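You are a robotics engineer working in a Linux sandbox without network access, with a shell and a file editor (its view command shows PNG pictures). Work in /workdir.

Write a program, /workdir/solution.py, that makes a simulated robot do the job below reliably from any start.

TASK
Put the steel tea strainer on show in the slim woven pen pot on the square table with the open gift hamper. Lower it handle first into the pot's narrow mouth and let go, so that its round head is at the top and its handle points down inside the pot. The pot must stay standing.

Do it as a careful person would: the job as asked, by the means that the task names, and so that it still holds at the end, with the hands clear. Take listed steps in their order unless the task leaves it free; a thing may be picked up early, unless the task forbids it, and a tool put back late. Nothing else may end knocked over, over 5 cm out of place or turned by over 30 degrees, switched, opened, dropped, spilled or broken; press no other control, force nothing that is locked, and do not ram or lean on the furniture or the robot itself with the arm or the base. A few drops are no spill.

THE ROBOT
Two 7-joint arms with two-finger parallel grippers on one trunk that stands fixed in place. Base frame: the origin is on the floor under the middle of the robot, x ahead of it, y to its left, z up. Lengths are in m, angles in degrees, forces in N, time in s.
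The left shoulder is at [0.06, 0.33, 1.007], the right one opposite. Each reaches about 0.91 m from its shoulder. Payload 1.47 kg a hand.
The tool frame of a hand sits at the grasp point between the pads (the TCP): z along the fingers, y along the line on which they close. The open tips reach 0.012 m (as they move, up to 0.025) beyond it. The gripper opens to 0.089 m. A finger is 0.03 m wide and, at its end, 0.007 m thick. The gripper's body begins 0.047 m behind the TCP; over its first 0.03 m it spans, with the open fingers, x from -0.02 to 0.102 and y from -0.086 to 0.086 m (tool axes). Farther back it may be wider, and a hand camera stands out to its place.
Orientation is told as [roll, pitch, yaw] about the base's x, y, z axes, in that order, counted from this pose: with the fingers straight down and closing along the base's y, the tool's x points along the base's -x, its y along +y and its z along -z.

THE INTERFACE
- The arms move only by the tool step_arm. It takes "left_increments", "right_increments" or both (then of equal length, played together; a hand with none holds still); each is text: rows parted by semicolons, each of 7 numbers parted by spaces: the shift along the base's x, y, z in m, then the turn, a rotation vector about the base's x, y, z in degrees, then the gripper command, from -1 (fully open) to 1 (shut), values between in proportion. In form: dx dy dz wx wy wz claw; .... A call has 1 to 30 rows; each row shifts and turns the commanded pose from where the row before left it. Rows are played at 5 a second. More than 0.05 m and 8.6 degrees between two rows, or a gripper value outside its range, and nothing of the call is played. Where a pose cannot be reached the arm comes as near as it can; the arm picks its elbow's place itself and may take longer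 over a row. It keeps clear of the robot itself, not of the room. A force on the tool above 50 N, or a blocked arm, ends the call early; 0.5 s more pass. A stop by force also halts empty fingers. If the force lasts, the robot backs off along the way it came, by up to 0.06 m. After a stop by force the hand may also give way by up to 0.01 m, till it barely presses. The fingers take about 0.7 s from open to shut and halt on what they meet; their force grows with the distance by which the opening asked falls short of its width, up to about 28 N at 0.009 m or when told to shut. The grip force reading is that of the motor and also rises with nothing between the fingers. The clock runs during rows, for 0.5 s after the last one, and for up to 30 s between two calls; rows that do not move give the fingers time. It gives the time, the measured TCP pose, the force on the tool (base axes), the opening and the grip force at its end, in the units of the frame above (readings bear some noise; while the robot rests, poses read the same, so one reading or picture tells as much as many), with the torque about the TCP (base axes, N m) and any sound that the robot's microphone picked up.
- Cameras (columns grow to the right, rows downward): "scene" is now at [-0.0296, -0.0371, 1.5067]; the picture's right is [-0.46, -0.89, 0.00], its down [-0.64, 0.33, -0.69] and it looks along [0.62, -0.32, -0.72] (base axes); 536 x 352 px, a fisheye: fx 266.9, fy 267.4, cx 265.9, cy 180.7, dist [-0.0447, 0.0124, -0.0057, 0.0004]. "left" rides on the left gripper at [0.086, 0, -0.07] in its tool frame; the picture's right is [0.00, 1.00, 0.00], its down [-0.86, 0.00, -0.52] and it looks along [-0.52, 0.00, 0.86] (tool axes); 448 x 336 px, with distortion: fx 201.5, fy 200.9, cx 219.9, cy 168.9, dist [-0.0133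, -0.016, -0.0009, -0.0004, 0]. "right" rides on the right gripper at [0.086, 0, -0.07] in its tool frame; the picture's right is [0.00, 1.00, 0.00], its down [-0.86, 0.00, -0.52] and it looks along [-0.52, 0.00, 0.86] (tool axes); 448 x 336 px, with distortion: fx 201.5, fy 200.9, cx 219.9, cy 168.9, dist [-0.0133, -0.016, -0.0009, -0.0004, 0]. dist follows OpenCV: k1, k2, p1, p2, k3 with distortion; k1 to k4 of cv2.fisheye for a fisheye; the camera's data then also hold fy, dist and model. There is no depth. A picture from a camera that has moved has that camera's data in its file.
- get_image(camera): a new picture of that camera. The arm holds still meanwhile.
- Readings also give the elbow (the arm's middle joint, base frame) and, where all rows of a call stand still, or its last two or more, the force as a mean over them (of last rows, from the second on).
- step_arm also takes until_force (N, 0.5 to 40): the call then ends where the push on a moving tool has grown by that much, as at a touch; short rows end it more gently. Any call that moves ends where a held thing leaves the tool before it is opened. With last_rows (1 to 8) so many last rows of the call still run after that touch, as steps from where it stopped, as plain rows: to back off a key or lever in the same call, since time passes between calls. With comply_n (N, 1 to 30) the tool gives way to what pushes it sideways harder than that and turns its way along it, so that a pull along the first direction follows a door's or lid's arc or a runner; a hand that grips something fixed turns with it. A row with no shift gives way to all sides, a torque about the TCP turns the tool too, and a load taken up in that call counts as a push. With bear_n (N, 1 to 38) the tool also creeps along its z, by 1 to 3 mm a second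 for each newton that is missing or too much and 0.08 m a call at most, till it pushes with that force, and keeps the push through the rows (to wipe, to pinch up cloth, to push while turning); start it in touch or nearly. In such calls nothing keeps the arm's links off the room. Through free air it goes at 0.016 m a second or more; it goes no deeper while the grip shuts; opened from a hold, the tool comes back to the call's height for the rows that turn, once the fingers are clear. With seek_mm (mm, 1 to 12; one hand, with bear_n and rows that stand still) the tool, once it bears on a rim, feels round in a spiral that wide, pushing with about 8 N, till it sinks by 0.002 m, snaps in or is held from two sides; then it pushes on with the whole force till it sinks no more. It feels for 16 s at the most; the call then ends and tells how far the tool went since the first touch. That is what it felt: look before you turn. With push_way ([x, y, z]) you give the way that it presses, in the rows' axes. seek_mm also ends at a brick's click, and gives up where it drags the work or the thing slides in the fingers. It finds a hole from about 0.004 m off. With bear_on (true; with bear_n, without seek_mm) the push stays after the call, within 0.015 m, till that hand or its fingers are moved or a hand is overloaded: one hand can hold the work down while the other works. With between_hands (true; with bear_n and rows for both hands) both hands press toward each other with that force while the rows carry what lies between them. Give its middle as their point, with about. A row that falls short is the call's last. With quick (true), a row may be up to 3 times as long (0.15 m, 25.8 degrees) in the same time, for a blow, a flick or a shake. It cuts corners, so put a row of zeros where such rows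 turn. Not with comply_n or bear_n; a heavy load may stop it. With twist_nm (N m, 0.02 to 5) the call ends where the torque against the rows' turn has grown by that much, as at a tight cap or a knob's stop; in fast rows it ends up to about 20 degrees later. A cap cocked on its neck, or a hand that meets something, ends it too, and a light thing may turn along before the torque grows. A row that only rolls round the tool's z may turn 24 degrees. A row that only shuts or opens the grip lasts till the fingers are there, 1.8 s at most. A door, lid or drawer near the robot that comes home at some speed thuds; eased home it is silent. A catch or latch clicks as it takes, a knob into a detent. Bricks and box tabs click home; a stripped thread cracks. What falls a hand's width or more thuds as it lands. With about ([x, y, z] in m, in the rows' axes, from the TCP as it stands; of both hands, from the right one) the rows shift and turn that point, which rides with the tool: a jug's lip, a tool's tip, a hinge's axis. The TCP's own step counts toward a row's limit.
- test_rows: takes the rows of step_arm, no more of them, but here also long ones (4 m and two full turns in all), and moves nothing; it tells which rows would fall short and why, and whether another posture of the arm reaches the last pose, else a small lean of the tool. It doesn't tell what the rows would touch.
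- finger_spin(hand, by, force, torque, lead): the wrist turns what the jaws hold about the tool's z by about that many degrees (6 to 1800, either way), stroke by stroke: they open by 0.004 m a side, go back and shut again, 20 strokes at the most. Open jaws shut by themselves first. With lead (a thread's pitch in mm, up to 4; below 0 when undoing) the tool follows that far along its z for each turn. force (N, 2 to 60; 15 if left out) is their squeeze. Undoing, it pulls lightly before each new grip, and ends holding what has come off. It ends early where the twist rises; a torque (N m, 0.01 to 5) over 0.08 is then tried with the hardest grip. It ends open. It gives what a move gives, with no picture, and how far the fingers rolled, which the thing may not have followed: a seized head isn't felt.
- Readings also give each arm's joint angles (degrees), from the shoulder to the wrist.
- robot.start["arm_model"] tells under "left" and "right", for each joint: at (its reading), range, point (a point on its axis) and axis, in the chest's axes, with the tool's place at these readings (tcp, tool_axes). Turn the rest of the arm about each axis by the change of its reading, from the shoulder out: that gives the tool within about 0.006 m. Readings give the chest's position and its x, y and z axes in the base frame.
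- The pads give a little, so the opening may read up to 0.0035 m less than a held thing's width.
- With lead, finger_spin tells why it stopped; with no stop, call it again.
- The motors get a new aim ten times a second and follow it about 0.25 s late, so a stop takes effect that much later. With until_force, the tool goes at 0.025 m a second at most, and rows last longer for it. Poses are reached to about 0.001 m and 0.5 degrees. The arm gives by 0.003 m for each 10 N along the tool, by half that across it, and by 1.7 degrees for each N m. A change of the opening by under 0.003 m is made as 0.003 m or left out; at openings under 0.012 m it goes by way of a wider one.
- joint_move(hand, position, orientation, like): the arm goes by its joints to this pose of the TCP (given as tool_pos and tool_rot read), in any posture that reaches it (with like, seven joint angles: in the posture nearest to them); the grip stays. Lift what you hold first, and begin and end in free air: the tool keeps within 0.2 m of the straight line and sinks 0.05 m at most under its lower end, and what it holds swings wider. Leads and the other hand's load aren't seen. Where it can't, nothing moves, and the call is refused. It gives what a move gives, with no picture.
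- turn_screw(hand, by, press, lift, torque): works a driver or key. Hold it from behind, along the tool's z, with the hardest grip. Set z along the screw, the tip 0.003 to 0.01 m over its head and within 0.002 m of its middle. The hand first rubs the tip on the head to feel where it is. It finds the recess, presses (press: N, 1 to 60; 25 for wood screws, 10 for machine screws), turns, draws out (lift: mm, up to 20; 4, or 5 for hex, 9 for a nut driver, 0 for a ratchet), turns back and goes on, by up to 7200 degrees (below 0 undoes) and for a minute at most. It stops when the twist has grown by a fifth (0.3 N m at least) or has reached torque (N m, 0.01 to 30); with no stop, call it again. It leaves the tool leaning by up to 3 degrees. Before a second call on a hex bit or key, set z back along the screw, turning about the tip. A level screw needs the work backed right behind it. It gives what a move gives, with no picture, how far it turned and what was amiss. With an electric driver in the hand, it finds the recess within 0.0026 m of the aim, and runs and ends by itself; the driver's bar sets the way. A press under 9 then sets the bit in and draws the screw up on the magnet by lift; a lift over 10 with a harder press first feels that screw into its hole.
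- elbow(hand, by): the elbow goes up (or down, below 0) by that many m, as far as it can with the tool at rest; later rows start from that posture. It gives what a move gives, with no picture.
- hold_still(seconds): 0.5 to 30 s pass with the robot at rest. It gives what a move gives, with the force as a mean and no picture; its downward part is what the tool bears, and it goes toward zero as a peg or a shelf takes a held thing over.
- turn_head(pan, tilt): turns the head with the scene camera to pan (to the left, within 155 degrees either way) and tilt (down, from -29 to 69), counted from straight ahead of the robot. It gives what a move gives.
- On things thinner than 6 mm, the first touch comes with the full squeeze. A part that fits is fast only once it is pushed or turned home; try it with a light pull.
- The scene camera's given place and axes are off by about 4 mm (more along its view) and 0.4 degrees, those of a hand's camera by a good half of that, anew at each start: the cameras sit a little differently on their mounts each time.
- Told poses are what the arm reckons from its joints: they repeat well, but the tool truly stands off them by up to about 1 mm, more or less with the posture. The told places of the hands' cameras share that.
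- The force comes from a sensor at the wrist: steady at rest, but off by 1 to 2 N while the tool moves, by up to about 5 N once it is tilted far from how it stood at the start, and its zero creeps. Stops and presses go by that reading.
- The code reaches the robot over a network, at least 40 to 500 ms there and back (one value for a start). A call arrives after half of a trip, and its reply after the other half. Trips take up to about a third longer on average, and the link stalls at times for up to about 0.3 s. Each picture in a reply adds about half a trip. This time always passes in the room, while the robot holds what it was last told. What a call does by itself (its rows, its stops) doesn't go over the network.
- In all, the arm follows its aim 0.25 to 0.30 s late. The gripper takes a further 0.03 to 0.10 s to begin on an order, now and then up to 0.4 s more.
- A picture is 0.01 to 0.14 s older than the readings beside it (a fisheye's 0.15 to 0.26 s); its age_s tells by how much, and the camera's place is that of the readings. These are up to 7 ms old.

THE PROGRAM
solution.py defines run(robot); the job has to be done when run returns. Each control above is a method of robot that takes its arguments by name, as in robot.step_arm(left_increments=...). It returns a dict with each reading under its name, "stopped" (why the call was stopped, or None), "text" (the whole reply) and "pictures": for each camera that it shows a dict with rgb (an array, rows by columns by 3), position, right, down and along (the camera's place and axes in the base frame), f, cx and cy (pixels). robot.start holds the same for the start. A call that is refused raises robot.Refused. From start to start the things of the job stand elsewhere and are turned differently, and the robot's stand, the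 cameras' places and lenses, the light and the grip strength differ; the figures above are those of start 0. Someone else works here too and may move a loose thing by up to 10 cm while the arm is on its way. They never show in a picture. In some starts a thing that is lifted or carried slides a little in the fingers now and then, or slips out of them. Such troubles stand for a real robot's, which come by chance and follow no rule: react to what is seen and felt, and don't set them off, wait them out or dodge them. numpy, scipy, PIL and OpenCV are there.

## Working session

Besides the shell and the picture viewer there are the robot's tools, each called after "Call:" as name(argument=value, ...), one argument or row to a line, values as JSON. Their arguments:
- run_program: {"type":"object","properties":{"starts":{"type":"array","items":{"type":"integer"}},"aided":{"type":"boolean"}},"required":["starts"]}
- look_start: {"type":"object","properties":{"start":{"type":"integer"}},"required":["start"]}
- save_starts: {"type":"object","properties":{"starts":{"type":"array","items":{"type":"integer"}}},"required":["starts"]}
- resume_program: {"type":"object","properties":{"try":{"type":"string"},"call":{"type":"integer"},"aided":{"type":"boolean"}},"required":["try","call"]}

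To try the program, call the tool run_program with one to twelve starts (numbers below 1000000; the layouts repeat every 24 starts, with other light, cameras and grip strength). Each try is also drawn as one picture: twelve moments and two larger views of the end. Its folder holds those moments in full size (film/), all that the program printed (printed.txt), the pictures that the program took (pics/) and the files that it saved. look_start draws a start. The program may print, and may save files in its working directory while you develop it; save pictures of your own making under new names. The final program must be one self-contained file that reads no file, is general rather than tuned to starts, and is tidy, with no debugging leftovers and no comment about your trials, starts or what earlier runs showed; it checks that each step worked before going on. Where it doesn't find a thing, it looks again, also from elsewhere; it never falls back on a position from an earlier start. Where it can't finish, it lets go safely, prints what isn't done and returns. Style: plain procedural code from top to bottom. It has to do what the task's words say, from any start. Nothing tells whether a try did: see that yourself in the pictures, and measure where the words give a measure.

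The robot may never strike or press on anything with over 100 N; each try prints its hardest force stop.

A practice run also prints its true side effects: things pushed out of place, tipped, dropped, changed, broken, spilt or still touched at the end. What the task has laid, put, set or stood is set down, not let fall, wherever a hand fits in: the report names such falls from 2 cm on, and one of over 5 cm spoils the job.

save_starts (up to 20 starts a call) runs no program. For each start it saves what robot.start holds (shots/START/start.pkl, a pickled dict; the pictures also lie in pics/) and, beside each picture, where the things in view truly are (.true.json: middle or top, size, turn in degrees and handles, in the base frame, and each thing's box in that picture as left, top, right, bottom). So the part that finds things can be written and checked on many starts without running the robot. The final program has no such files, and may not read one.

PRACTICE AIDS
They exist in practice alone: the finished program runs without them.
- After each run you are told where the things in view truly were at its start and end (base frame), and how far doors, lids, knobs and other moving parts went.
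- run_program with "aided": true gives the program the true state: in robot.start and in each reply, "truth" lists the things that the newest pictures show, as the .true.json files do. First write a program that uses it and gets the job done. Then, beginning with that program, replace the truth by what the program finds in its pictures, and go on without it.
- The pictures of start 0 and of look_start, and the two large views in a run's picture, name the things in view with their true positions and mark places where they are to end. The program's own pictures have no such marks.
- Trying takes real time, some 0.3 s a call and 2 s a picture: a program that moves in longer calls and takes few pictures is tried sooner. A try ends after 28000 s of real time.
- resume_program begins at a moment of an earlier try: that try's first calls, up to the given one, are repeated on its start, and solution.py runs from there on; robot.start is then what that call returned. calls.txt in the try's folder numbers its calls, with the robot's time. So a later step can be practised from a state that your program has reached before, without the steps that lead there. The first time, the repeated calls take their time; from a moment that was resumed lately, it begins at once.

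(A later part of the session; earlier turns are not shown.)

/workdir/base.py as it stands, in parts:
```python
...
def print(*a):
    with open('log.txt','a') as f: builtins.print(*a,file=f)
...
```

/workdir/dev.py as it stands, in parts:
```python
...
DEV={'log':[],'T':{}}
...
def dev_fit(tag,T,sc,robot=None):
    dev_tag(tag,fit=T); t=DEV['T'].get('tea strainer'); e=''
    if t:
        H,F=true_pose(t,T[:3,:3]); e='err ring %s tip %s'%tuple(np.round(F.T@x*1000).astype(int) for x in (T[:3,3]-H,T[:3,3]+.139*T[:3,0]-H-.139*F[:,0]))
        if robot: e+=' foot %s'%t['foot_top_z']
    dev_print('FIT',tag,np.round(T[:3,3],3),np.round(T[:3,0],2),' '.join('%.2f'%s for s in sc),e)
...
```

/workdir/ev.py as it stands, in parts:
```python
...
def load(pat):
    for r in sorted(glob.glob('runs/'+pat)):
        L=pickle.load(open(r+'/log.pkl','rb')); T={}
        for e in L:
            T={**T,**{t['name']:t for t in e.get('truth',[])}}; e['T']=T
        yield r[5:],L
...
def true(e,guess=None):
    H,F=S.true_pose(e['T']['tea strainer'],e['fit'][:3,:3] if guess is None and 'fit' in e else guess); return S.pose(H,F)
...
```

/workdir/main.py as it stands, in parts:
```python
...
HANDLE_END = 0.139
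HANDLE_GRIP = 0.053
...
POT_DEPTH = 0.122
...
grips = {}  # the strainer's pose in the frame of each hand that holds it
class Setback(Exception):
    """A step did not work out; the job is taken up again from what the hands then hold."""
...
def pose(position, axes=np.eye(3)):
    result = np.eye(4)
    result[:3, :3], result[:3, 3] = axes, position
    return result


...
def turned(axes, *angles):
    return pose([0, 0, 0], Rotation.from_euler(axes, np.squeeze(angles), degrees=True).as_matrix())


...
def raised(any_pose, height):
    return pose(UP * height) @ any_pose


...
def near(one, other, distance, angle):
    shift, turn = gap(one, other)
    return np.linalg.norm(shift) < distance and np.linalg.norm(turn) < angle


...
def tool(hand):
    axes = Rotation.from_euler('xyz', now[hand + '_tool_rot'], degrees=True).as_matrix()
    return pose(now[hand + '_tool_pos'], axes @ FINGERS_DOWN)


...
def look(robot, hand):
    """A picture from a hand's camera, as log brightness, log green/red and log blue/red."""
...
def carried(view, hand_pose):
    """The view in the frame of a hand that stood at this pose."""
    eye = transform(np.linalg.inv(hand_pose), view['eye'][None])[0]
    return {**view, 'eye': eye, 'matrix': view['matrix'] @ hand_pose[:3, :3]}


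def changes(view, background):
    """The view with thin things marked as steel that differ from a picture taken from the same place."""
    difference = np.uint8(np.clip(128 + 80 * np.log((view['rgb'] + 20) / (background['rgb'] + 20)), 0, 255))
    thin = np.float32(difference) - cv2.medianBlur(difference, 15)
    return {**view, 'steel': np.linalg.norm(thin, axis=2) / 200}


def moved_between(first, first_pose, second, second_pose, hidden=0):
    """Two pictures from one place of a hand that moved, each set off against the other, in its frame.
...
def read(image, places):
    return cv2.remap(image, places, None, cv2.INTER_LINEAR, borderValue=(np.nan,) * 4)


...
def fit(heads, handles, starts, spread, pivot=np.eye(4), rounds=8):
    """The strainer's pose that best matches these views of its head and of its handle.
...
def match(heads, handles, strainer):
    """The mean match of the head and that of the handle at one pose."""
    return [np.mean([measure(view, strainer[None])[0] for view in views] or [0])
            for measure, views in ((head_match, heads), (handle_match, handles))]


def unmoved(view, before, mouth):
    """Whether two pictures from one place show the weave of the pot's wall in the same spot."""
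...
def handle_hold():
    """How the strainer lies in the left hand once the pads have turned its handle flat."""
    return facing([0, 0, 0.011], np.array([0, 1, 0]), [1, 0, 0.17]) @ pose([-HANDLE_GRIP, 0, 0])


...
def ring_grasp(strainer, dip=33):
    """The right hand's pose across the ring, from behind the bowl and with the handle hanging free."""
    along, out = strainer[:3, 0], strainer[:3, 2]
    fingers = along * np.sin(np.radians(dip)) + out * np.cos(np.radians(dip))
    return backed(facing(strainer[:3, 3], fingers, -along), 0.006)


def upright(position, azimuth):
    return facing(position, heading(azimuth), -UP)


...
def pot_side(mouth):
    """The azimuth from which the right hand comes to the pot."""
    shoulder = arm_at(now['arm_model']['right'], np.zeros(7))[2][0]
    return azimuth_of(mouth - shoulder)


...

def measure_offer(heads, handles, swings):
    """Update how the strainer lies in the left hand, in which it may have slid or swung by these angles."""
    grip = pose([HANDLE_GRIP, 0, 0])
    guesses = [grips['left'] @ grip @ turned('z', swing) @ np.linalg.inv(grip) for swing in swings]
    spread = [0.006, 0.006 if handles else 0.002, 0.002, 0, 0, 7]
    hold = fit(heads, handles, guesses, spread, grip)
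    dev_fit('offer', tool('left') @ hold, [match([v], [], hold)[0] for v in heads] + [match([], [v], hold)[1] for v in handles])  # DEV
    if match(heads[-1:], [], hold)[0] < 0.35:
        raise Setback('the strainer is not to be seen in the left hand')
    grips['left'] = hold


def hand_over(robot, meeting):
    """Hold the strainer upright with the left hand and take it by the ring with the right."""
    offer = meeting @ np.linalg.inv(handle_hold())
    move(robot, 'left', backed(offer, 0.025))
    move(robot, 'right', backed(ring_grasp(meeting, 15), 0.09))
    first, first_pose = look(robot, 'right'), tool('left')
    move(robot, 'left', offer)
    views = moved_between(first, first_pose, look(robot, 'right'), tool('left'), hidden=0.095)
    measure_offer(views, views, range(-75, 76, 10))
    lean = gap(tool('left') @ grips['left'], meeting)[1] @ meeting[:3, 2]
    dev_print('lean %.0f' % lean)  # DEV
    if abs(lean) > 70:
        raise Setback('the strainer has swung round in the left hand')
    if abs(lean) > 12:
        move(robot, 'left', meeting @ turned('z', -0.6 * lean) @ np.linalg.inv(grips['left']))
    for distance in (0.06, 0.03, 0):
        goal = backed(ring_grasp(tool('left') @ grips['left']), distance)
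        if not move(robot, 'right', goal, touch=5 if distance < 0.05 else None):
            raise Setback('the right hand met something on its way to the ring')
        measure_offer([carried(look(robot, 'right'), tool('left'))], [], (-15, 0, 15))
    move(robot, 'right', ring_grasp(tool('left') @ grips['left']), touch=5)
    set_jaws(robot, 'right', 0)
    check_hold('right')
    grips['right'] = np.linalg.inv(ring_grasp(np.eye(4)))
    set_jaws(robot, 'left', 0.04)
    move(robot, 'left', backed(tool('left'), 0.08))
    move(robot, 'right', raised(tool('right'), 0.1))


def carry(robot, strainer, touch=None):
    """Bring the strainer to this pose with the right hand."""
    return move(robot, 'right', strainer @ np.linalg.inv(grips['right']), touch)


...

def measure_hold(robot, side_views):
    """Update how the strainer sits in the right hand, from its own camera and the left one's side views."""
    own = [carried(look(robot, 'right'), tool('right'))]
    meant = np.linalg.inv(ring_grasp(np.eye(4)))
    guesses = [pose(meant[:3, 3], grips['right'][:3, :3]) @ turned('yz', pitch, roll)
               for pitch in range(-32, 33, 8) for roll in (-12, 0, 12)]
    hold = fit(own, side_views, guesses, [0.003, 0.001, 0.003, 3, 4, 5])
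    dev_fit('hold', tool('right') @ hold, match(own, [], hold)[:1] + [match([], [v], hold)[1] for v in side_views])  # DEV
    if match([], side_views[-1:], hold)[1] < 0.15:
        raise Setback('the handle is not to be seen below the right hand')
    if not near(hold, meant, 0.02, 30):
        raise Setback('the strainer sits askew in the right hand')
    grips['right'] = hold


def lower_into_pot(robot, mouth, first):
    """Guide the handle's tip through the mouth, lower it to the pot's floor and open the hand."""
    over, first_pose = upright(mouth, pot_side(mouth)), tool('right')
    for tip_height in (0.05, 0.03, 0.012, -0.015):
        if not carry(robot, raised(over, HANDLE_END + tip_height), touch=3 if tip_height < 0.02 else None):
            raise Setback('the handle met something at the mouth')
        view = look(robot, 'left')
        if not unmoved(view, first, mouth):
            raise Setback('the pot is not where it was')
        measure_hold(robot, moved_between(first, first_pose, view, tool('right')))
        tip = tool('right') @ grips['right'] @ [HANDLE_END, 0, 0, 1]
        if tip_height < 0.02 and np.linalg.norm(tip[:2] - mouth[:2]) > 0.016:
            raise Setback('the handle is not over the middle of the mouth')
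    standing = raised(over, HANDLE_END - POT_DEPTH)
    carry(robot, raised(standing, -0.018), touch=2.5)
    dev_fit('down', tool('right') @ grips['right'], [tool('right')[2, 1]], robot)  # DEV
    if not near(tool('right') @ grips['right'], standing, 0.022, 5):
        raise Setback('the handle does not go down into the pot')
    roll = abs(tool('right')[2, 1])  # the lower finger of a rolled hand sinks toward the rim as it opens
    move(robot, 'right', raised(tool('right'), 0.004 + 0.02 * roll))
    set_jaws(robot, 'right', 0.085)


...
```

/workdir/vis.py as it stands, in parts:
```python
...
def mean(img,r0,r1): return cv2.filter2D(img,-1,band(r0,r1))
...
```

```bash
cd /workdir && cat dev.py && cat sm.py && cat ev.py && cat t.py && ls && ls tries 2>/dev/null | tail -30
```

```text
# ---- dev
import pickle, builtins, types
from scipy.optimize import least_squares
Rot=Rotation
DEV={'log':[],'T':{}}
def dev_print(*a):
    with open('log.txt','a') as f: builtins.print(*a,file=f)
def dev_move(hand):
    dev_print(' ',hand[0],now['time_s'],now[hand+'_tool_pos'],np.round(now[hand+'_joint angles']).astype(int).tolist(),now[hand+'_opening'],now[hand+'_force'],(now['stopped'] or '')[:90])
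    DEV['T'].update({t['name']:t for t in now.get('truth',[])})
def dev_start(robot):
    def get_image(camera):
        x=robot.get_image(camera=camera); DEV['T'].update({t['name']:t for t in x.get('truth',[])})
        DEV['log'].append(dict(tag='',cam=camera,pic=x['pictures'][camera],truth=x.get('truth',[]),left=tool('left'),right=tool('right'),lo=now['left_opening'],ro=now['right_opening'],t=now['time_s']))
        pickle.dump(DEV['log'],open('log.pkl','wb'))
        return x
    return types.SimpleNamespace(get_image=get_image,step_arm=robot.step_arm,joint_move=robot.joint_move,Refused=robot.Refused,start=robot.start,test_rows=robot.test_rows)
def dev_tag(tag,**kw):
    for e in DEV['log']:
        if not e['tag']: e['tag']=tag; e.update(kw)
    pickle.dump(DEV['log'],open('log.pkl','wb'))
def dev_pot(tag,m):
    dev_tag('pot '+tag,mouth=m); t=DEV['T'].get('woven pen pot')
    dev_print('POT',tag,np.round(m,3),'err',np.round((m-[*t['centre'][:2],0.745])*1000,1) if t else '')
def dev_fit(tag,T,sc,robot=None):
    dev_tag(tag,fit=T); t=DEV['T'].get('tea strainer'); e=''
    if t:
        H,F=true_pose(t,T[:3,:3]); e='err ring %s tip %s'%tuple(np.round(F.T@x*1000).astype(int) for x in (T[:3,3]-H,T[:3,3]+.139*T[:3,0]-H-.139*F[:,0]))
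        if robot: e+=' foot %s'%t['foot_top_z']
    dev_print('FIT',tag,np.round(T[:3,3],3),np.round(T[:3,0],2),' '.join('%.2f'%s for s in sc),e)
OBJ=np.array([[-np.cos(np.radians(14)),0,-np.sin(np.radians(14))],[0,-1,0],[-np.sin(np.radians(14)),0,np.cos(np.radians(14))]]).T
def true_pose(t,guess=None):
    """ring centre and frame (h, s, n) from a truth record"""
    c=np.array(t['centre']); hd=np.array(t['handles'][0])-c
    def res(w):
        R=Rot.from_rotvec(w).as_matrix()
        r=list((R@[-0.0405,0,-0.0098]-hd)/0.0006)
        r.append((np.degrees(np.arccos(np.clip(R[2,2],-1,1)))-t['tilt'])/0.5)
        r.append((np.abs(R[2])@t['size']-np.ptp(t['foot_top_z']))/0.001)
        a=np.radians(t['yaw']); r.append((R[1,0]*np.cos(a)-R[0,0]*np.sin(a))/0.008 if abs(R[2,0])<0.9 else 0)
        if guess is not None: r+=list(Rot.from_matrix(R@OBJ@guess.T).as_rotvec()/0.5)
        return r
    inits=[Rot.from_matrix(guess@OBJ.T).as_rotvec()] if guess is not None else []
    inits+=[Rot.from_euler('xz',[a,t['yaw']],degrees=True).as_rotvec() for a in (5,70,-70,170)]
    best=min((least_squares(res,w) for w in inits),key=lambda s:s.cost)
    R=Rot.from_rotvec(best.x).as_matrix()
    return c+R@[0.045,0,0.011],R@OBJ
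def dev_hold(hand,tag):
    t=DEV['T'].get('tea strainer')
    if not t: return
    g=(tool(hand)@handle_hold())[:3,:3] if tag!='before' else None
    rel=np.linalg.inv(tool(hand))@pose(*true_pose(t,g)); k=-rel[0,3]/rel[0,0]
    dev_print('HOLD',tag,np.round(np.r_[k,(rel[:3,3]+k*rel[:3,0])[1:]],4),'%.2f'%rel[2,0],now[hand+'_opening'])
import sys,glob,re,numpy as np
num=lambda s:[float(x) for x in re.findall(r'-?\d+\.?\d*',s)]
for r in sorted(glob.glob('runs/'+sys.argv[1]),key=lambda r:(r[:8],int(r.split('start')[1]))):
    out=[];off=[];hold=[];stops=[]
    def flush():
        global off,hold,stops
        if stops: out.append('st%d h%.2f/%.2f'%(len(stops),min(s[0] for s in stops),min(s[1] for s in stops)))
        if off: out.append('off%d %.2f %s'%(len(off),min(o[0] for o in off),off[-1][1]))
        if hold: out.append('hold%d %.2f %s'%(len(hold),min(o[0] for o in hold),hold[-1][1]))
        off=[];hold=[];stops=[]
    for l in open(r+'/log.txt'):
        l=l.rstrip(); sc=num(l.split(']')[2].split('err')[0]) if l.startswith('FIT') else None
        err=' '.join('%d'%x for x in num(l.split('err')[1])[:6]) if 'err ring' in l else ''
        if l.startswith('FIT stop'): stops.append(sc); continue
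        if l.startswith('FIT offer'): off.append((sc[0],'['+err+']')); continue
        if l.startswith('FIT hold'): hold.append((sc[-1],'['+err+']')); continue
        if l.startswith('FIT survey'): flush(); out.append('SV %s %.2f'%(l.split()[2],sc[1]))
        elif l.startswith('POT'): flush(); out.append('pot'+l.split()[2])
        elif l.startswith('HOLD lifted'): flush(); x=num(l); out.append('z%.0f s%.2f'%(x[2]*1000,x[3]))
        elif l.startswith('lean'): flush(); out.append(l)
        elif l.startswith('FIT down'): flush(); out.append('roll%.2f %s'%(sc[0],l.split('foot')[1][2:7] if 'foot' in l else ''))
        elif l.startswith('FIT end'): out.append('end %.2f %.2f'%tuple(sc))
        elif l.startswith('SETBACK') or l.startswith('REFUSED'): flush(); out.append('**'+l[8:60]+'**')
        elif 'left the tool' in l: flush(); out.append('!!LOST')
        elif l.startswith('posture') and num(l)[0]<8: out.append(l[:18])
    print(r[5:],'|'.join(out))
import pickle,glob,sys,types,numpy as np,cv2
import solution as S
from lib import grid
def load(pat):
    for r in sorted(glob.glob('runs/'+pat)):
        L=pickle.load(open(r+'/log.pkl','rb')); T={}
        for e in L:
            T={**T,**{t['name']:t for t in e.get('truth',[])}}; e['T']=T
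        yield r[5:],L
def view(e):
    return S.look(types.SimpleNamespace(get_image=lambda camera:{'pictures':{camera:e['pic']}}),e['cam'])
def true(e,guess=None):
    H,F=S.true_pose(e['T']['tea strainer'],e['fit'][:3,:3] if guess is None and 'fit' in e else guess); return S.pose(H,F)
MODEL=np.vstack([S.CIRCLE*0.035,S.WIRES[S.WIRES[:,0]<.139][::3],S.HEAD[108:144:3]])
def show(e,poses=(),size=(430,330),zoom=True,text='',v=None,img=None,gamma=0.75):
    v=v or view(e); p=e['pic']; K=np.array([[p['f'],0,p['cx']],[0,p['fy'],p['cy']],[0,0,1]])
    im=cv2.undistort(np.ascontiguousarray(p['rgb'][:,:,::-1]),K,np.array(p['dist'],float)) if img is None else img
    uvs=[S.pixels(v,S.transform(T,MODEL)) for T in poses]
    if zoom and uvs:
        lo,hi=uvs[0].min(0)-15,uvs[0].max(0)+15; k=min(size[0]/(hi-lo)[0],size[1]/(hi-lo)[1]); c=(lo+hi)/2
    else: k=min(size[0]/448,size[1]/336); c=np.array([224,168])
    M=np.array([[k,0,size[0]/2-k*c[0]],[0,k,size[1]/2-k*c[1]]],float); im=cv2.warpAffine(im,M,size,flags=cv2.INTER_CUBIC)
    im=(255*(im/255.)**gamma).astype(np.uint8)
    for uv,col in zip(uvs,[(0,255,0),(255,0,255),(255,255,0)]):
        for q in uv*k+M[:,2]: cv2.circle(im,(int(q[0]),int(q[1])),1,col,-1)
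    cv2.putText(im,'%s %s %s'%(e['tag'],e['cam'],text),(3,12),0,0.45,(0,255,255),1); return im
import ev,numpy as np,solution as S,cv2,sys,time
np.set_printoptions(suppress=True)
meant=np.linalg.inv(S.ring_grasp(np.eye(4)))
tot={}
for pat in ('023*','024*'):
  for n,L in ev.load(pat):
    i=[k for k,e in enumerate(L) if e['tag'].startswith('pot close') and e['cam']=='left'][0]
    first=L[i]; E=[e for e in L[i+1:] if e['tag']=='hold'][:8]; v0=ev.view(first); EL,ER=E[::2],E[1::2]
    out=[]
    for own in (1,0):
        V=S.moved_between(v0,first['right'],ev.view(EL[0]),EL[0]['right']); o=[]; mins=[]
        for k in range(4):
            O=[S.carried(ev.view(ER[k]),ER[k]['right'])] if own else []
            if k==0:
                h=S.fit(O,V,[meant@S.turned('yz',p,r) for p in range(-32,33,6) for r in (-4,4)],[0.002,0.001,0.003,3,3,3]); m0=S.match([],V[:1],h)[1]
            else:
                V[1]=S.carried(S.changes(ev.view(EL[k]),v0),EL[k]['right'])
                h=S.fit(O,V,[S.pose(meant[:3,3],np.eye(3))@S.pose([0,0,0])@np.linalg.inv(S.pose(meant[:3,3]))@h],[0.001,0.001,0.002,2,1,1])
            T=ev.true(EL[k],(EL[k]['right']@h)[:3,:3]); d=((EL[k]['right']@h-T)@[.139,0,0,1])[:3]*1000
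            o.append(d); mins.append(S.match([],V[1:],h)[1])
        d=np.mean(o[1:3],0); tot.setdefault(own,[]).append(d)
        out.append('%s %.2f|'%(np.round(d).astype(int),m0)+' '.join('%.2f'%m for m in mins))
    print(n,*['%-42s'%x for x in out])
for k in tot: print(k,np.mean(tot[k],0).round(1),np.std(tot[k],0).round(1))
aid.py
aided1.py
aided2.py
base.py
chain.py
ctl.py
data.py
dev.py
ev.py
fit1.py
hm.py
kin.py
lib.py
main.py
main_v1.py
main_v2.py
mont.py
pics
plan1.py
reach.py
runs
sheet.py
shots
show.py
slide.py
sm.py
sm.sh
solution.py
start0
summ.sh
t.py
tab.py
vis.py
x1.py
```

```bash
cd /workdir && cp main.py main_v3.py && python3 - <<'EOF'
s=open('main.py').read()
a=s.index('def measure_hold('); b=s.index('    standing = raised(over, HANDLE_END - POT_DEPTH)')
new='''def watch(robot, mouth, first):
    """A new picture from the left hand, in which the pot has to stand as in the first."""
    view = look(robot, 'left')
    if not unmoved(view, first, mouth):
        raise Setback('the pot is not where it was')
    return view


def measure_hold(side_views, guesses, spread, least):
    """Update how the strainer sits in the right hand, from the left camera's views of the handle."""
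    hold = fit([], side_views, guesses, spread)
    dev_fit('hold', tool('right') @ hold, [match([], [v], hold)[1] for v in side_views])  # DEV
    if min(match([], [view], hold)[1] for view in side_views) < least:
        raise Setback('the handle is not to be seen below the right hand')
    if not near(hold, ring_hold(), 0.02, 30):
        raise Setback('the strainer sits askew in the right hand')
    grips['right'] = hold


def lower_into_pot(robot, mouth, first):
    """Guide the handle's tip through the mouth, lower it to the pot's floor and open the hand."""
    over, first_pose = upright(mouth, pot_side(mouth)), tool('right')
    carry(robot, raised(over, HANDLE_END + 0.05))
    views = moved_between(first, first_pose, watch(robot, mouth, first), tool('right'))
    guesses = [ring_hold() @ turned('yz', pitch, roll) for pitch in range(-32, 33, 6) for roll in (-4, 4)]
    measure_hold(views, guesses, [0.002, 0.001, 0.003, 3, 3, 3], least=0.25)
    for tip_height in (0.03, 0.012, -0.015):
        if not carry(robot, raised(over, HANDLE_END + tip_height), touch=3):
            raise Setback('the handle met something at the mouth')
        views[1] = carried(changes(watch(robot, mouth, first), first), tool('right'))
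        measure_hold(views, [grips['right']], [0.001, 0.001, 0.002, 2, 1, 1], least=0.08)
        tip = tool('right') @ grips['right'] @ [HANDLE_END, 0, 0, 1]
        if tip_height < 0.02 and np.linalg.norm(tip[:2] - mouth[:2]) > 0.016:
            raise Setback('the handle is not over the middle of the mouth')
'''
s=s[:a]+new+s[b:]
s=s.replace('''def upright(position, azimuth):''','''def ring_hold():
    """How the strainer is meant to sit in the right hand."""
    return np.linalg.inv(ring_grasp(np.eye(4)))


def upright(position, azimuth):''')
s=s.replace("    grips['right'] = np.linalg.inv(ring_grasp(np.eye(4)))\n","    grips['right'] = ring_hold()\n")
a=s.index('def measure_offer('); b=s.index('def hand_over(')
new='''def measure_offer(heads, handles, guesses, spread):
    """Update how the strainer lies in the left hand, in which it may have slid or swung."""
    hold = fit(heads, handles, guesses, spread, pose([HANDLE_GRIP, 0, 0]))
    dev_fit('offer', tool('left') @ hold, [match([v], [], hold)[0] for v in heads] + [match([], [v], hold)[1] for v in handles])  # DEV
    if match(heads[-1:], [], hold)[0] < 0.35:
        raise Setback('the strainer is not to be seen in the left hand')
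    grips['left'] = hold


'''
s=s[:a]+new+s[b:]
s=s.replace('''    measure_offer(views, views, range(-75, 76, 10))
''','''    grip = pose([HANDLE_GRIP, 0, 0])
    guesses = [handle_hold() @ grip @ turned('z', swing) @ np.linalg.inv(grip) for swing in range(-75, 76, 10)]
    measure_offer(views, views, guesses, [0.006, 0.006, 0.002, 0, 0, 7])
''')
s=s.replace('''        measure_offer([carried(look(robot, 'right'), tool('left'))], [], (-15, 0, 15))
''','''        view = carried(look(robot, 'right'), tool('left'))
        measure_offer([view], [], [grips['left']], [0.004, 0.003, 0.002, 0, 0, 0])
''')
open('main.py','w').write(s)
EOF
cat main.py dev.py > solution.py
cat > t.py <<'EOF'
import ev,numpy as np,solution as S,cv2,sys,time
np.set_printoptions(suppress=True)
grip=S.pose([S.HANDLE_GRIP,0,0])
errs={}
for pat in ('023*','024*'):
  for n,L in ev.load(pat):
    E=[e for e in L if e['tag']=='offer'][:5]
    if len(E)<5: continue
    V=S.moved_between(ev.view(E[0]),E[0]['left'],ev.view(E[1]),E[1]['left'],0.095)
    G=[S.handle_hold()@grip@S.turned('z',s)@np.linalg.inv(grip) for s in range(-75,76,10)]
    h0=S.fit(V,V,G,[0.006,0.006,0.002,0,0,7],grip)
    out=[]
    for name,sp in (('a',[0.004,0.003,0.002,0,0,0]),('b',[0.003,0.003,0.001,0,0,0])):
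        h=h0; ms=[]
        for e in E[2:]:
            v=S.carried(ev.view(e),e['left']); h=S.fit([v],[],[h],sp,grip); ms.append(S.match([v],[],h)[0])
        T=ev.true(e,(e['left']@h)[:3,:3]); d=np.linalg.inv(T)@e['left']@h
        r=np.r_[d[:3,3]*1000,np.degrees(np.arctan2(d[1,0],d[0,0])),np.degrees(d[2,0])]
        errs.setdefault(name,[]).append(r); out.append('%s %s'%(np.round(r).astype(int),np.round(ms,2)))
    T=ev.true(E[1],(E[1]['left']@h0)[:3,:3]); d=np.linalg.inv(T)@E[1]['left']@h0
    r=np.r_[d[:3,3]*1000,np.degrees(np.arctan2(d[1,0],d[0,0])),np.degrees(d[2,0])]; errs.setdefault('0',[]).append(r)
    print(n,np.round(r).astype(int),*out)
for k in errs: print(k,np.mean(errs[k],0).round(1),np.std(errs[k],0).round(1))
EOF
python3 t.py
```

```text
023_start10 [-2  2 -2  0  0] [-3  1  0  0 -1] [0.72 0.73 0.59] [-3  1  0  0 -1] [0.72 0.73 0.59]
023_start11 [ 5  1  3  1 -1] [ 5  3  1  0 -1] [0.61 0.65 0.49] [ 5  3  1  0 -1] [0.61 0.65 0.49]
023_start21 [-1  4  0 -1  0] [-1  4  0 -1  0] [0.76 0.71 0.59] [-1  4  0 -1  0] [0.76 0.71 0.59]
023_start8 [ 0  2  0 -1  0] [-1  1 -2  0  0] [0.67 0.7  0.59] [-1  1 -2  0  0] [0.67 0.7  0.59]
024_start24 [-1  0 -3  0  0] [ 0  0 -7  0  1] [0.67 0.71 0.53] [-7  1 -5  0  1] [0.67 0.71 0.56]
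024_start25 [ 2 -3 -2  1  0] [ 0 -1 -2  0 -1] [0.7  0.69 0.5 ] [ 0 -1 -2  0 -1] [0.7  0.69 0.5 ]
024_start26 [ 2 -2 -2  1  0] [ 3 -2 -2  1  0] [0.65 0.69 0.57] [ 3 -2 -2  1  0] [0.65 0.69 0.57]
024_start27 [ 0  0 -2  0  0] [ 0  1 -2  0  0] [0.75 0.78 0.59] [ 0  1 -2  0  0] [0.75 0.78 0.59]
024_start28 [ 1 -1  3  0 -1] [ 8 -3  0  1  0] [0.67 0.7  0.52] [ 8 -3  0  1  0] [0.66 0.7  0.53]
024_start29 [-2  2 -4  0 -1] [-2  1 -6  0  0] [0.72 0.72 0.55] [-5  2 -4  0  0] [0.72 0.72 0.57]
024_start30 [ 1  0 -4  0  0] [-2  1 -7  1  1] [0.65 0.68 0.56] [-2  1 -7  1  1] [0.65 0.68 0.56]
024_start31 [-2  2 -2  0  0] [ 1  1 -1  0  0] [0.74 0.67 0.49] [-2  2  0  0  0] [0.73 0.67 0.52]
024_start33 [2 2 0 0 0] [ 4  2 -3  1  0] [0.64 0.59 0.45] [ 4  2 -3  1  0] [0.64 0.59 0.45]
024_start36 [3 0 0 0 1] [ 4  1 -3 -1  0] [0.67 0.62 0.49] [-1  2 -2 -1  0] [0.65 0.62 0.5 ]
024_start38 [ 1  3 -2 -1  0] [ 1  2 -4  0  1] [0.67 0.75 0.57] [ 1  2 -4  0  1] [0.67 0.75 0.57]
024_start47 [ 1 -3  1  1  0] [-1 -1  0  0 -1] [0.67 0.68 0.53] [ 0 -1 -1  0 -1] [0.67 0.68 0.53]
a [ 0.9  0.6 -2.3  0.2  0.2] [3.1 1.8 2.4 0.6 0.6]
b [-0.2  0.9 -2.1  0.2  0.2] [3.7 1.9 2.1 0.6 0.6]
0 [ 0.5  0.6 -1.1  0.1  0.1] [1.9 1.9 2.  0.6 0.5]
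```

```bash
cd /workdir && sed -i "s/(('a',\[0.004,0.003,0.002,0,0,0\]),('b',\[0.003,0.003,0.001,0,0,0\]))/(('a',[0.002,0.002,0.001,0,0,0]),('b',[0.001,0.002,0.001,0,0,0]))/" t.py && python3 t.py | tail -3
```

```text
a [ 0.4  0.9 -2.2  0.2  0.2] [3.2 1.7 2.1 0.6 0.6]
b [ 0.5  0.8 -2.2  0.2  0.2] [3.  1.7 2.1 0.6 0.6]
0 [ 0.5  0.6 -1.1  0.1  0.1] [1.9 1.9 2.  0.6 0.5]
```

```bash
cd /workdir && sed -i "s/measure_offer(\[view\], \[\], \[grips\['left'\]\], \[0.004, 0.003, 0.002, 0, 0, 0\])/measure_offer([view], [], [grips['left']], [0.002, 0.002, 0.001, 0, 0, 0])/" main.py && cat main.py dev.py > solution.py && python3 -c "import solution" && grep -n "0.002, 0.002, 0.001" main.py
```

```text
574:        measure_offer([view], [], [grips['left']], [0.002, 0.002, 0.001, 0, 0, 0])
```

Call:
run_program(
  starts=[48,49,50,51,52,53,54,55,56,57,58,59],
  aided=true,
)

```text
start 48: the program ran to its end; ended at 129 s after 76 calls; force stops 0; side effects: none; picture: runs/025_start48/film.png
truly, at the start (base frame, m): tea strainer middle [0.675, 0.173, 0.65], turned -135.0 degrees; woven pen pot middle [0.701, -0.048, 0.683], turned 106.0 degrees; incense box middle [0.774, -0.102, 0.737], turned -143.0 degrees; agarbatti stick middle [0.616, 0.05, 0.712], turned -135.0 degrees; incense holder middle [0.61, 0.044, 0.641], turned -135.0 degrees; snack jar middle [0.837, 0.025, 0.726], turned -146.0 degrees
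truly, at the end (base frame, m): tea strainer middle [0.701, -0.048, 0.721], turned -158.0 degrees; woven pen pot middle [0.701, -0.048, 0.682], turned 106.0 degrees; agarbatti stick middle [0.616, 0.05, 0.712], turned -135.0 degrees; incense box middle [0.774, -0.102, 0.737], turned -143.0 degrees; incense holder middle [0.61, 0.044, 0.641], turned -135.0 degrees; oval woven mat middle [0.666, 0.138, 0.623], turned -135.0 degrees; snack jar middle [0.837, 0.025, 0.726], turned -146.0 degrees; snack jar middle [0.853, 0.152, 0.718], turned -162.0 degrees; snack jar middle [0.868, 0.228, 0.717], turned -170.0 degrees; spice jar middle [0.893, 0.072, 0.725], turned -154.0 degrees; incense box middle [0.922, 0.127, 0.756], turned -115.0 degrees
The strainer stands in the pen pot.

start 49: the program ran to its end; ended at 132 s after 76 calls; force stops 0; side effects: none; picture: runs/025_start49/film.png
truly, at the start (base frame, m): tea strainer middle [0.648, 0.082, 0.65], turned -135.0 degrees; woven pen pot middle [0.661, -0.146, 0.683], turned 170.0 degrees; incense box middle [0.747, -0.194, 0.737], turned -143.0 degrees; agarbatti stick middle [0.588, -0.041, 0.712], turned -135.0 degrees; oval woven mat middle [0.638, 0.047, 0.623], turned -135.0 degrees; incense holder middle [0.582, -0.047, 0.641], turned -135.0 degrees; snack jar middle [0.84, 0.137, 0.717], turned -170.0 degrees
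truly, at the end (base frame, m): tea strainer middle [0.66, -0.145, 0.721], turned -164.0 degrees; woven pen pot middle [0.661, -0.146, 0.682], turned 170.0 degrees; agarbatti stick middle [0.588, -0.041, 0.712], turned -135.0 degrees; incense box middle [0.747, -0.194, 0.737], turned -143.0 degrees; incense holder middle [0.582, -0.047, 0.641], turned -135.0 degrees; oval woven mat middle [0.638, 0.046, 0.623], turned -135.0 degrees; snack jar middle [0.809, -0.066, 0.726], turned -146.0 degrees; snack jar middle [0.826, 0.06, 0.718], turned -162.0 degrees; snack jar middle [0.84, 0.137, 0.717], turned -170.0 degrees; spice jar middle [0.865, -0.02, 0.725], turned -154.0 degrees
The strainer stands in the pen pot.

start 50: the program ran to its end; ended at 132 s after 76 calls; force stops 0; side effects: none; picture: runs/025_start50/film.png
truly, at the start (base frame, m): tea strainer middle [0.8, 0.048, 0.65], turned -135.0 degrees; woven pen pot middle [0.823, -0.172, 0.683], turned -175.0 degrees; agarbatti stick middle [0.741, -0.075, 0.712], turned -135.0 degrees
truly, at the end (base frame, m): tea strainer middle [0.825, -0.171, 0.72], turned -169.0 degrees; woven pen pot middle [0.823, -0.172, 0.682], turned -175.0 degrees; agarbatti stick middle [0.742, -0.075, 0.712], turned -136.0 degrees; incense box middle [0.899, -0.228, 0.737], turned -143.0 degrees; incense holder middle [0.735, -0.081, 0.641], turned -136.0 degrees; oval woven mat middle [0.792, 0.012, 0.623], turned -136.0 degrees; snack jar middle [0.962, -0.1, 0.726], turned -146.0 degrees; snack jar middle [0.979, 0.026, 0.718], turned -162.0 degrees; spice jar middle [1.018, -0.053, 0.725], turned -154.0 degrees; snack jar middle [0.993, 0.103, 0.717], turned -170.0 degrees
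The strainer stands in the pen pot.

start 51: the program ran to its end; ended at 127 s after 76 calls; force stops 0; side effects: none; picture: runs/025_start51/film.png
truly, at the start (base frame, m): tea strainer middle [0.694, 0.058, 0.65], turned -135.0 degrees; woven pen pot middle [0.712, -0.165, 0.683], turned 53.0 degrees; agarbatti stick middle [0.635, -0.065, 0.712], turned -135.0 degrees; incense holder middle [0.629, -0.071, 0.641], turned -135.0 degrees; incense box middle [0.793, -0.218, 0.737], turned -143.0 degrees
truly, at the end (base frame, m): tea strainer middle [0.713, -0.164, 0.72], turned -168.0 degrees; woven pen pot middle [0.712, -0.165, 0.682], turned 53.0 degrees; agarbatti stick middle [0.635, -0.065, 0.712], turned -136.0 degrees; incense box middle [0.793, -0.218, 0.737], turned -143.0 degrees; incense holder middle [0.629, -0.072, 0.641], turned -136.0 degrees; oval woven mat middle [0.686, 0.022, 0.623], turned -136.0 degrees; snack jar middle [0.856, -0.09, 0.726], turned -146.0 degrees; snack jar middle [0.872, 0.036, 0.718], turned -162.0 degrees; snack jar middle [0.887, 0.113, 0.717], turned -170.0 degrees; spice jar middle [0.912, -0.044, 0.725], turned -154.0 degrees
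The strainer stands in the pen pot.

start 52: the program ran to its end; ended at 157 s after 76 calls; force stops 0; side effects: none; picture: runs/025_start52/film.png
truly, at the start (base frame, m): tea strainer middle [0.671, 0.105, 0.65], turned -135.0 degrees; woven pen pot middle [0.701, -0.117, 0.683], turned 117.0 degrees; agarbatti stick middle [0.612, -0.018, 0.712], turned -135.0 degrees; incense holder middle [0.605, -0.024, 0.641], turned -135.0 degrees; oval woven mat middle [0.661, 0.07, 0.623], turned -135.0 degrees; incense box middle [0.77, -0.17, 0.737], turned -143.0 degrees
truly, at the end (base frame, m): tea strainer middle [0.703, -0.118, 0.72], turned -150.0 degrees; woven pen pot middle [0.701, -0.117, 0.682], turned 117.0 degrees; agarbatti stick middle [0.612, -0.018, 0.712], turned -135.0 degrees; incense box middle [0.77, -0.17, 0.737], turned -143.0 degrees; incense holder middle [0.606, -0.024, 0.641], turned -135.0 degrees; oval woven mat middle [0.662, 0.07, 0.623], turned -135.0 degrees; snack jar middle [0.832, -0.043, 0.726], turned -146.0 degrees; snack jar middle [0.849, 0.084, 0.718], turned -162.0 degrees; snack jar middle [0.863, 0.16, 0.717], turned -170.0 degrees; spice jar middle [0.888, 0.004, 0.725], turned -154.0 degrees; incense box middle [0.917, 0.059, 0.756], turned -115.0 degrees
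The strainer stands in the pen pot.

start 53: the program ran to its end; ended at 171 s after 103 calls; force stops 0; side effects: none; picture: runs/025_start53/film.png
truly, at the start (base frame, m): tea strainer middle [0.723, 0.055, 0.65], turned -135.0 degrees; woven pen pot middle [0.769, -0.14, 0.683], turned -135.0 degrees; agarbatti stick middle [0.664, -0.068, 0.712], turned -135.0 degrees
truly, at the end (base frame, m): tea strainer middle [0.781, -0.138, 0.72], turned -169.0 degrees; woven pen pot middle [0.767, -0.141, 0.682], turned -135.0 degrees; agarbatti stick middle [0.664, -0.069, 0.712], turned -135.0 degrees; incense box middle [0.822, -0.221, 0.737], turned -143.0 degrees; incense holder middle [0.658, -0.075, 0.641], turned -135.0 degrees; snack jar middle [0.885, -0.094, 0.726], turned -146.0 degrees; oval woven mat middle [0.714, 0.019, 0.623], turned -135.0 degrees; snack jar middle [0.901, 0.033, 0.718], turned -162.0 degrees; snack jar middle [0.916, 0.11, 0.717], turned -170.0 degrees; spice jar middle [0.941, -0.047, 0.725], turned -154.0 degrees; incense box middle [0.97, 0.008, 0.756], turned -115.0 degrees
Setback: the strainer is not where it was
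The strainer stands in the pen pot.

start 54: the program ran to its end; ended at 129 s after 76 calls; force stops 0; side effects: none; picture: runs/025_start54/film.png
truly, at the start (base frame, m): tea strainer middle [0.696, 0.06, 0.65], turned -135.0 degrees; woven pen pot middle [0.742, -0.135, 0.683], turned -135.0 degrees; incense box middle [0.795, -0.216, 0.737], turned -143.0 degrees; agarbatti stick middle [0.636, -0.064, 0.712], turned -135.0 degrees; snack jar middle [0.888, 0.114, 0.717], turned -170.0 degrees; snack jar middle [0.874, 0.038, 0.718], turned -162.0 degrees; oval woven mat middle [0.686, 0.024, 0.623], turned -135.0 degrees; snack jar middle [0.952, 0.08, 0.736], turned -178.0 degrees; incense holder middle [0.63, -0.07, 0.641], turned -135.0 degrees; incense box middle [0.942, 0.013, 0.756], turned -115.0 degrees; snack jar middle [0.857, -0.089, 0.726], turned -146.0 degrees; spice jar middle [0.913, -0.042, 0.725], turned -154.0 degrees
truly, at the end (base frame, m): tea strainer middle [0.752, -0.131, 0.719], turned -105.0 degrees; woven pen pot middle [0.741, -0.135, 0.682], turned -136.0 degrees; agarbatti stick middle [0.637, -0.064, 0.712], turned -135.0 degrees; incense box middle [0.795, -0.216, 0.737], turned -143.0 degrees; incense holder middle [0.63, -0.07, 0.641], turned -135.0 degrees; snack jar middle [0.857, -0.089, 0.726], turned -146.0 degrees; oval woven mat middle [0.686, 0.024, 0.623], turned -135.0 degrees; snack jar middle [0.874, 0.038, 0.718], turned -162.0 degrees; spice jar middle [0.913, -0.042, 0.725], turned -154.0 degrees; snack jar middle [0.888, 0.114, 0.717], turned -170.0 degrees; incense box middle [0.942, 0.013, 0.756], turned -115.0 degrees; snack jar middle [0.952, 0.08, 0.736], turned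 -178.0 degrees
The strainer stands in the pen pot.

start 55: the program ran to its end; ended at 140 s after 76 calls; force stops 0; side effects: none; picture: runs/025_start55/film.png
truly, at the start (base frame, m): tea strainer middle [0.69, 0.054, 0.65], turned -135.0 degrees; woven pen pot middle [0.736, -0.141, 0.683], turned -135.0 degrees; agarbatti stick middle [0.631, -0.069, 0.712], turned -135.0 degrees; incense box middle [0.789, -0.222, 0.737], turned -143.0 degrees; incense holder middle [0.624, -0.076, 0.641], turned -135.0 degrees
truly, at the end (base frame, m): tea strainer middle [0.737, -0.142, 0.72], turned -165.0 degrees; woven pen pot middle [0.736, -0.142, 0.682], turned -135.0 degrees; agarbatti stick middle [0.631, -0.07, 0.712], turned -136.0 degrees; incense box middle [0.789, -0.222, 0.737], turned -143.0 degrees; incense holder middle [0.625, -0.076, 0.641], turned -136.0 degrees; snack jar middle [0.852, -0.094, 0.726], turned -146.0 degrees; oval woven mat middle [0.682, 0.018, 0.623], turned -136.0 degrees; snack jar middle [0.868, 0.032, 0.718], turned -162.0 degrees; snack jar middle [0.882, 0.109, 0.717], turned -170.0 degrees; spice jar middle [0.907, -0.048, 0.725], turned -154.0 degrees; incense box middle [0.937, 0.007, 0.756], turned -115.0 degrees
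The strainer stands in the pen pot.

start 56: the program ran to its end; ended at 190 s after 111 calls; force stops 0; side effects: none; picture: runs/025_start56/film.png
truly, at the start (base frame, m): tea strainer middle [0.803, -0.025, 0.65], turned -135.0 degrees; woven pen pot middle [0.849, -0.219, 0.683], turned -135.0 degrees; agarbatti stick middle [0.743, -0.148, 0.712], turned -135.0 degrees
truly, at the end (base frame, m): tea strainer middle [0.848, -0.217, 0.721], turned -167.0 degrees; woven pen pot middle [0.848, -0.219, 0.682], turned -135.0 degrees; agarbatti stick middle [0.743, -0.151, 0.712], turned -139.0 degrees; incense box middle [0.902, -0.3, 0.737], turned -143.0 degrees; incense holder middle [0.737, -0.158, 0.641], turned -139.0 degrees; snack jar middle [0.964, -0.173, 0.726], turned -146.0 degrees; oval woven mat middle [0.799, -0.068, 0.623], turned -139.0 degrees; snack jar middle [0.981, -0.046, 0.718], turned -162.0 degrees; snack jar middle [0.995, 0.03, 0.717], turned -170.0 degrees; spice jar middle [1.02, -0.126, 0.725], turned -154.0 degrees; incense box middle [1.049, -0.071, 0.756], turned -115.0 degrees; snack jar middle [1.059, -0.004, 0.736], turned -178.0 degrees
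The strainer stands in the pen pot.

start 57: the program ran to its end; ended at 126 s after 76 calls; force stops 0; side effects: none; picture: runs/025_start57/film.png
truly, at the start (base frame, m): tea strainer middle [0.837, 0.201, 0.65], turned -135.0 degrees; woven pen pot middle [0.867, -0.01, 0.683], turned -179.0 degrees
truly, at the end (base frame, m): tea strainer middle [0.868, -0.01, 0.72], turned -162.0 degrees; woven pen pot middle [0.867, -0.01, 0.682], turned -178.0 degrees; agarbatti stick middle [0.778, 0.078, 0.712], turned -135.0 degrees; incense box middle [0.936, -0.075, 0.737], turned -143.0 degrees; incense holder middle [0.772, 0.071, 0.641], turned -135.0 degrees; oval woven mat middle [0.828, 0.165, 0.623], turned -135.0 degrees; snack jar middle [0.999, 0.053, 0.726], turned -146.0 degrees; snack jar middle [1.015, 0.179, 0.718], turned -162.0 degrees; snack jar middle [1.029, 0.256, 0.717], turned -170.0 degrees; spice jar middle [1.055, 0.099, 0.725], turned -154.0 degrees; incense box middle [1.084, 0.154, 0.756], turned -115.0 degrees
The strainer stands in the pen pot.

start 58: the program ran to its end; ended at 125 s after 77 calls; force stops 0; side effects: none; picture: runs/025_start58/film.png
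truly, at the start (base frame, m): tea strainer middle [0.636, 0.07, 0.65], turned -135.0 degrees; woven pen pot middle [0.67, -0.129, 0.683], turned -54.0 degrees; agarbatti stick middle [0.576, -0.053, 0.712], turned -135.0 degrees; incense box middle [0.735, -0.206, 0.737], turned -143.0 degrees; incense holder middle [0.57, -0.059, 0.641], turned -135.0 degrees; oval woven mat middle [0.626, 0.035, 0.623], turned -135.0 degrees
truly, at the end (base frame, m): tea strainer middle [0.671, -0.131, 0.72], turned -140.0 degrees; woven pen pot middle [0.669, -0.13, 0.682], turned -55.0 degrees; agarbatti stick middle [0.576, -0.053, 0.712], turned -135.0 degrees; incense box middle [0.735, -0.206, 0.737], turned -143.0 degrees; incense holder middle [0.57, -0.059, 0.641], turned -135.0 degrees; oval woven mat middle [0.626, 0.034, 0.623], turned -135.0 degrees; snack jar middle [0.797, -0.078, 0.726], turned -146.0 degrees; snack jar middle [0.814, 0.048, 0.718], turned -162.0 degrees; snack jar middle [0.828, 0.125, 0.717], turned -170.0 degrees; spice jar middle [0.853, -0.032, 0.725], turned -154.0 degrees; incense box middle [0.882, 0.024, 0.756], turned -115.0 degrees
The strainer stands in the pen pot.

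start 59: the program ran to its end; ended at 214 s after 111 calls; force stops 0; side effects: none; picture: runs/025_start59/film.png
truly, at the start (base frame, m): tea strainer middle [0.822, 0.027, 0.65], turned -135.0 degrees; woven pen pot middle [0.868, -0.167, 0.683], turned -135.0 degrees; agarbatti stick middle [0.762, -0.096, 0.712], turned -135.0 degrees; incense holder middle [0.756, -0.102, 0.641], turned -135.0 degrees
truly, at the end (base frame, m): tea strainer middle [0.867, -0.165, 0.721], turned -174.0 degrees; woven pen pot middle [0.867, -0.167, 0.682], turned -135.0 degrees; agarbatti stick middle [0.762, -0.096, 0.712], turned -135.0 degrees; incense box middle [0.921, -0.249, 0.737], turned -143.0 degrees; incense holder middle [0.756, -0.103, 0.641], turned -135.0 degrees; oval woven mat middle [0.813, -0.009, 0.623], turned -135.0 degrees; snack jar middle [0.983, -0.121, 0.726], turned -146.0 degrees; snack jar middle [1.0, 0.005, 0.718], turned -162.0 degrees; snack jar middle [1.014, 0.082, 0.717], turned -170.0 degrees; spice jar middle [1.039, -0.075, 0.725], turned -154.0 degrees; incense box middle [1.068, -0.019, 0.756], turned -115.0 degrees; snack jar middle [1.078, 0.048, 0.736], turned -178.0 degrees
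The strainer stands in the pen pot.
```

```bash
cd /workdir && python3 sm.py '025*'
```

```text
025_start48 pot0.60|SV 0.89 0.61|st3 h0.66/0.50|z10 s0.01|off1 0.74 [-1 0 0 -1 0 -1]|lean -9|off3 0.55 [-3 -1 0 -3 0 -2]|pot0.53|hold4 0.82 [-2 2 -2 -2 0 0]|roll-0.01 0.625|end 0.80 0.74
025_start49 pot0.60|SV 0.73 0.72|st3 h0.66/0.32|z12 s0.01|off1 0.70 [-1 3 -2 -1 0 0]|lean -9|off3 0.49 [-1 2 -2 -1 0 -1]|pot0.62|hold4 0.80 [1 -1 3 1 -1 6]|roll-0.00 0.625|end 0.73 0.73
025_start50 pot0.62|SV 0.86 0.37|st3 h0.46/0.29|z16 s0.07|off1 0.66 [0 1 4 0 -2 3]|lean -6|off3 0.57 [4 0 2 4 -1 3]|pot0.61|hold4 0.77 [0 0 0 0 1 2]|roll0.00 0.627|end 0.75 0.57
025_start51 pot0.56|SV 0.80 0.57|st3 h0.57/0.48|z12 s-0.02|off1 0.75 [5 0 0 5 2 -2]|lean -12|off3 0.52 [4 2 -3 4 3 -4]|pot0.59|hold4 0.83 [6 3 1 6 -5 3]|roll-0.03 0.63,|end 0.80 0.64
025_start52 pot0.60|SV 0.80 0.71|st3 h0.64/0.27|z14 s0.03|off1 0.74 [0 0 0 0 2 2]|lean -9|off3 0.53 [1 1 -1 1 3 1]|pot0.57|hold4 0.76 [5 1 1 5 -1 2]|roll-0.01 0.625|end 0.79 0.68
025_start53 pot0.67|SV 0.83 0.47|st2 h0.10/0.08|**the strainer is not where it was**|pot0.66|SV 0.78 0.36|st3 h0.56/0.30|z12 s0.06|off1 0.69 [2 -1 -1 2 -1 0]|lean -10|off3 0.49 [-1 0 -2 -1 0 -1]|pot0.59|hold4 0.56 [1 0 1 1 3 -1]|roll0.00 0.626|end 0.73 0.75
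025_start54 pot0.65|SV 0.79 0.58|st3 h0.59/0.39|z14 s0.05|off1 0.68 [0 2 -1 0 3 -1]|lean -7|off3 0.53 [0 2 -2 0 4 -1]|pot0.71|hold4 0.64 [4 -2 5 4 1 3]|roll0.03 0.625|end 0.71 0.73
025_start55 pot0.55|SV 0.67 0.48|st3 h0.64/0.61|z14 s0.04|off1 0.73 [-2 -2 3 -2 -1 1]|lean -8|off3 0.54 [3 -3 2 3 -2 0]|pot0.59|hold4 0.67 [3 -1 1 3 2 2]|roll0.01 0.625|end 0.66 0.63
025_start56 pot0.69|SV 0.69 0.59|st2 h0.58/0.59|pot0.69|SV 0.82 0.33|st3 h0.62/0.35|z28 s0.16|off1 0.76 [-4 1 0 -4 2 -1]|lean -1|off3 0.59 [-2 3 1 -2 3 0]|pot0.59|hold4 0.33 [1 2 1 1 0 2]|roll-0.03 0.625|end 0.61 0.54
025_start57 pot0.64|SV 0.86 0.57|st3 h0.57/0.43|z15 s0.06|off1 0.66 [4 0 1 4 -2 0]|lean -6|off3 0.53 [6 0 -2 6 -2 -3]|pot0.70|hold4 0.74 [3 0 1 3 -3 2]|roll-0.01 0.629|end 0.74 0.76
025_start58 pot0.60|SV 0.70 0.70|st3 h0.57/0.31|z18 s-0.05|off1 0.80 [0 3 0 0 3 -2]|lean -18|off3 0.55 [3 2 -3 3 5 -1]|pot0.45|hold4 0.73 [1 1 0 1 2 -2]|roll-0.03 0.626|end 0.74 0.56
025_start59 pot0.57|SV 0.86 0.44|st2 h0.59/0.76|pot0.60|SV 0.93 0.18|st3 h0.63/0.59|z13 s0.03|off1 0.72 [1 0 -1 1 -1 0]|lean -10|off3 0.60 [5 -1 -2 5 -1 -1]|pot0.59|hold4 0.40 [3 -1 2 3 -1 3]|roll-0.00 0.629|end 0.70 0.76
```

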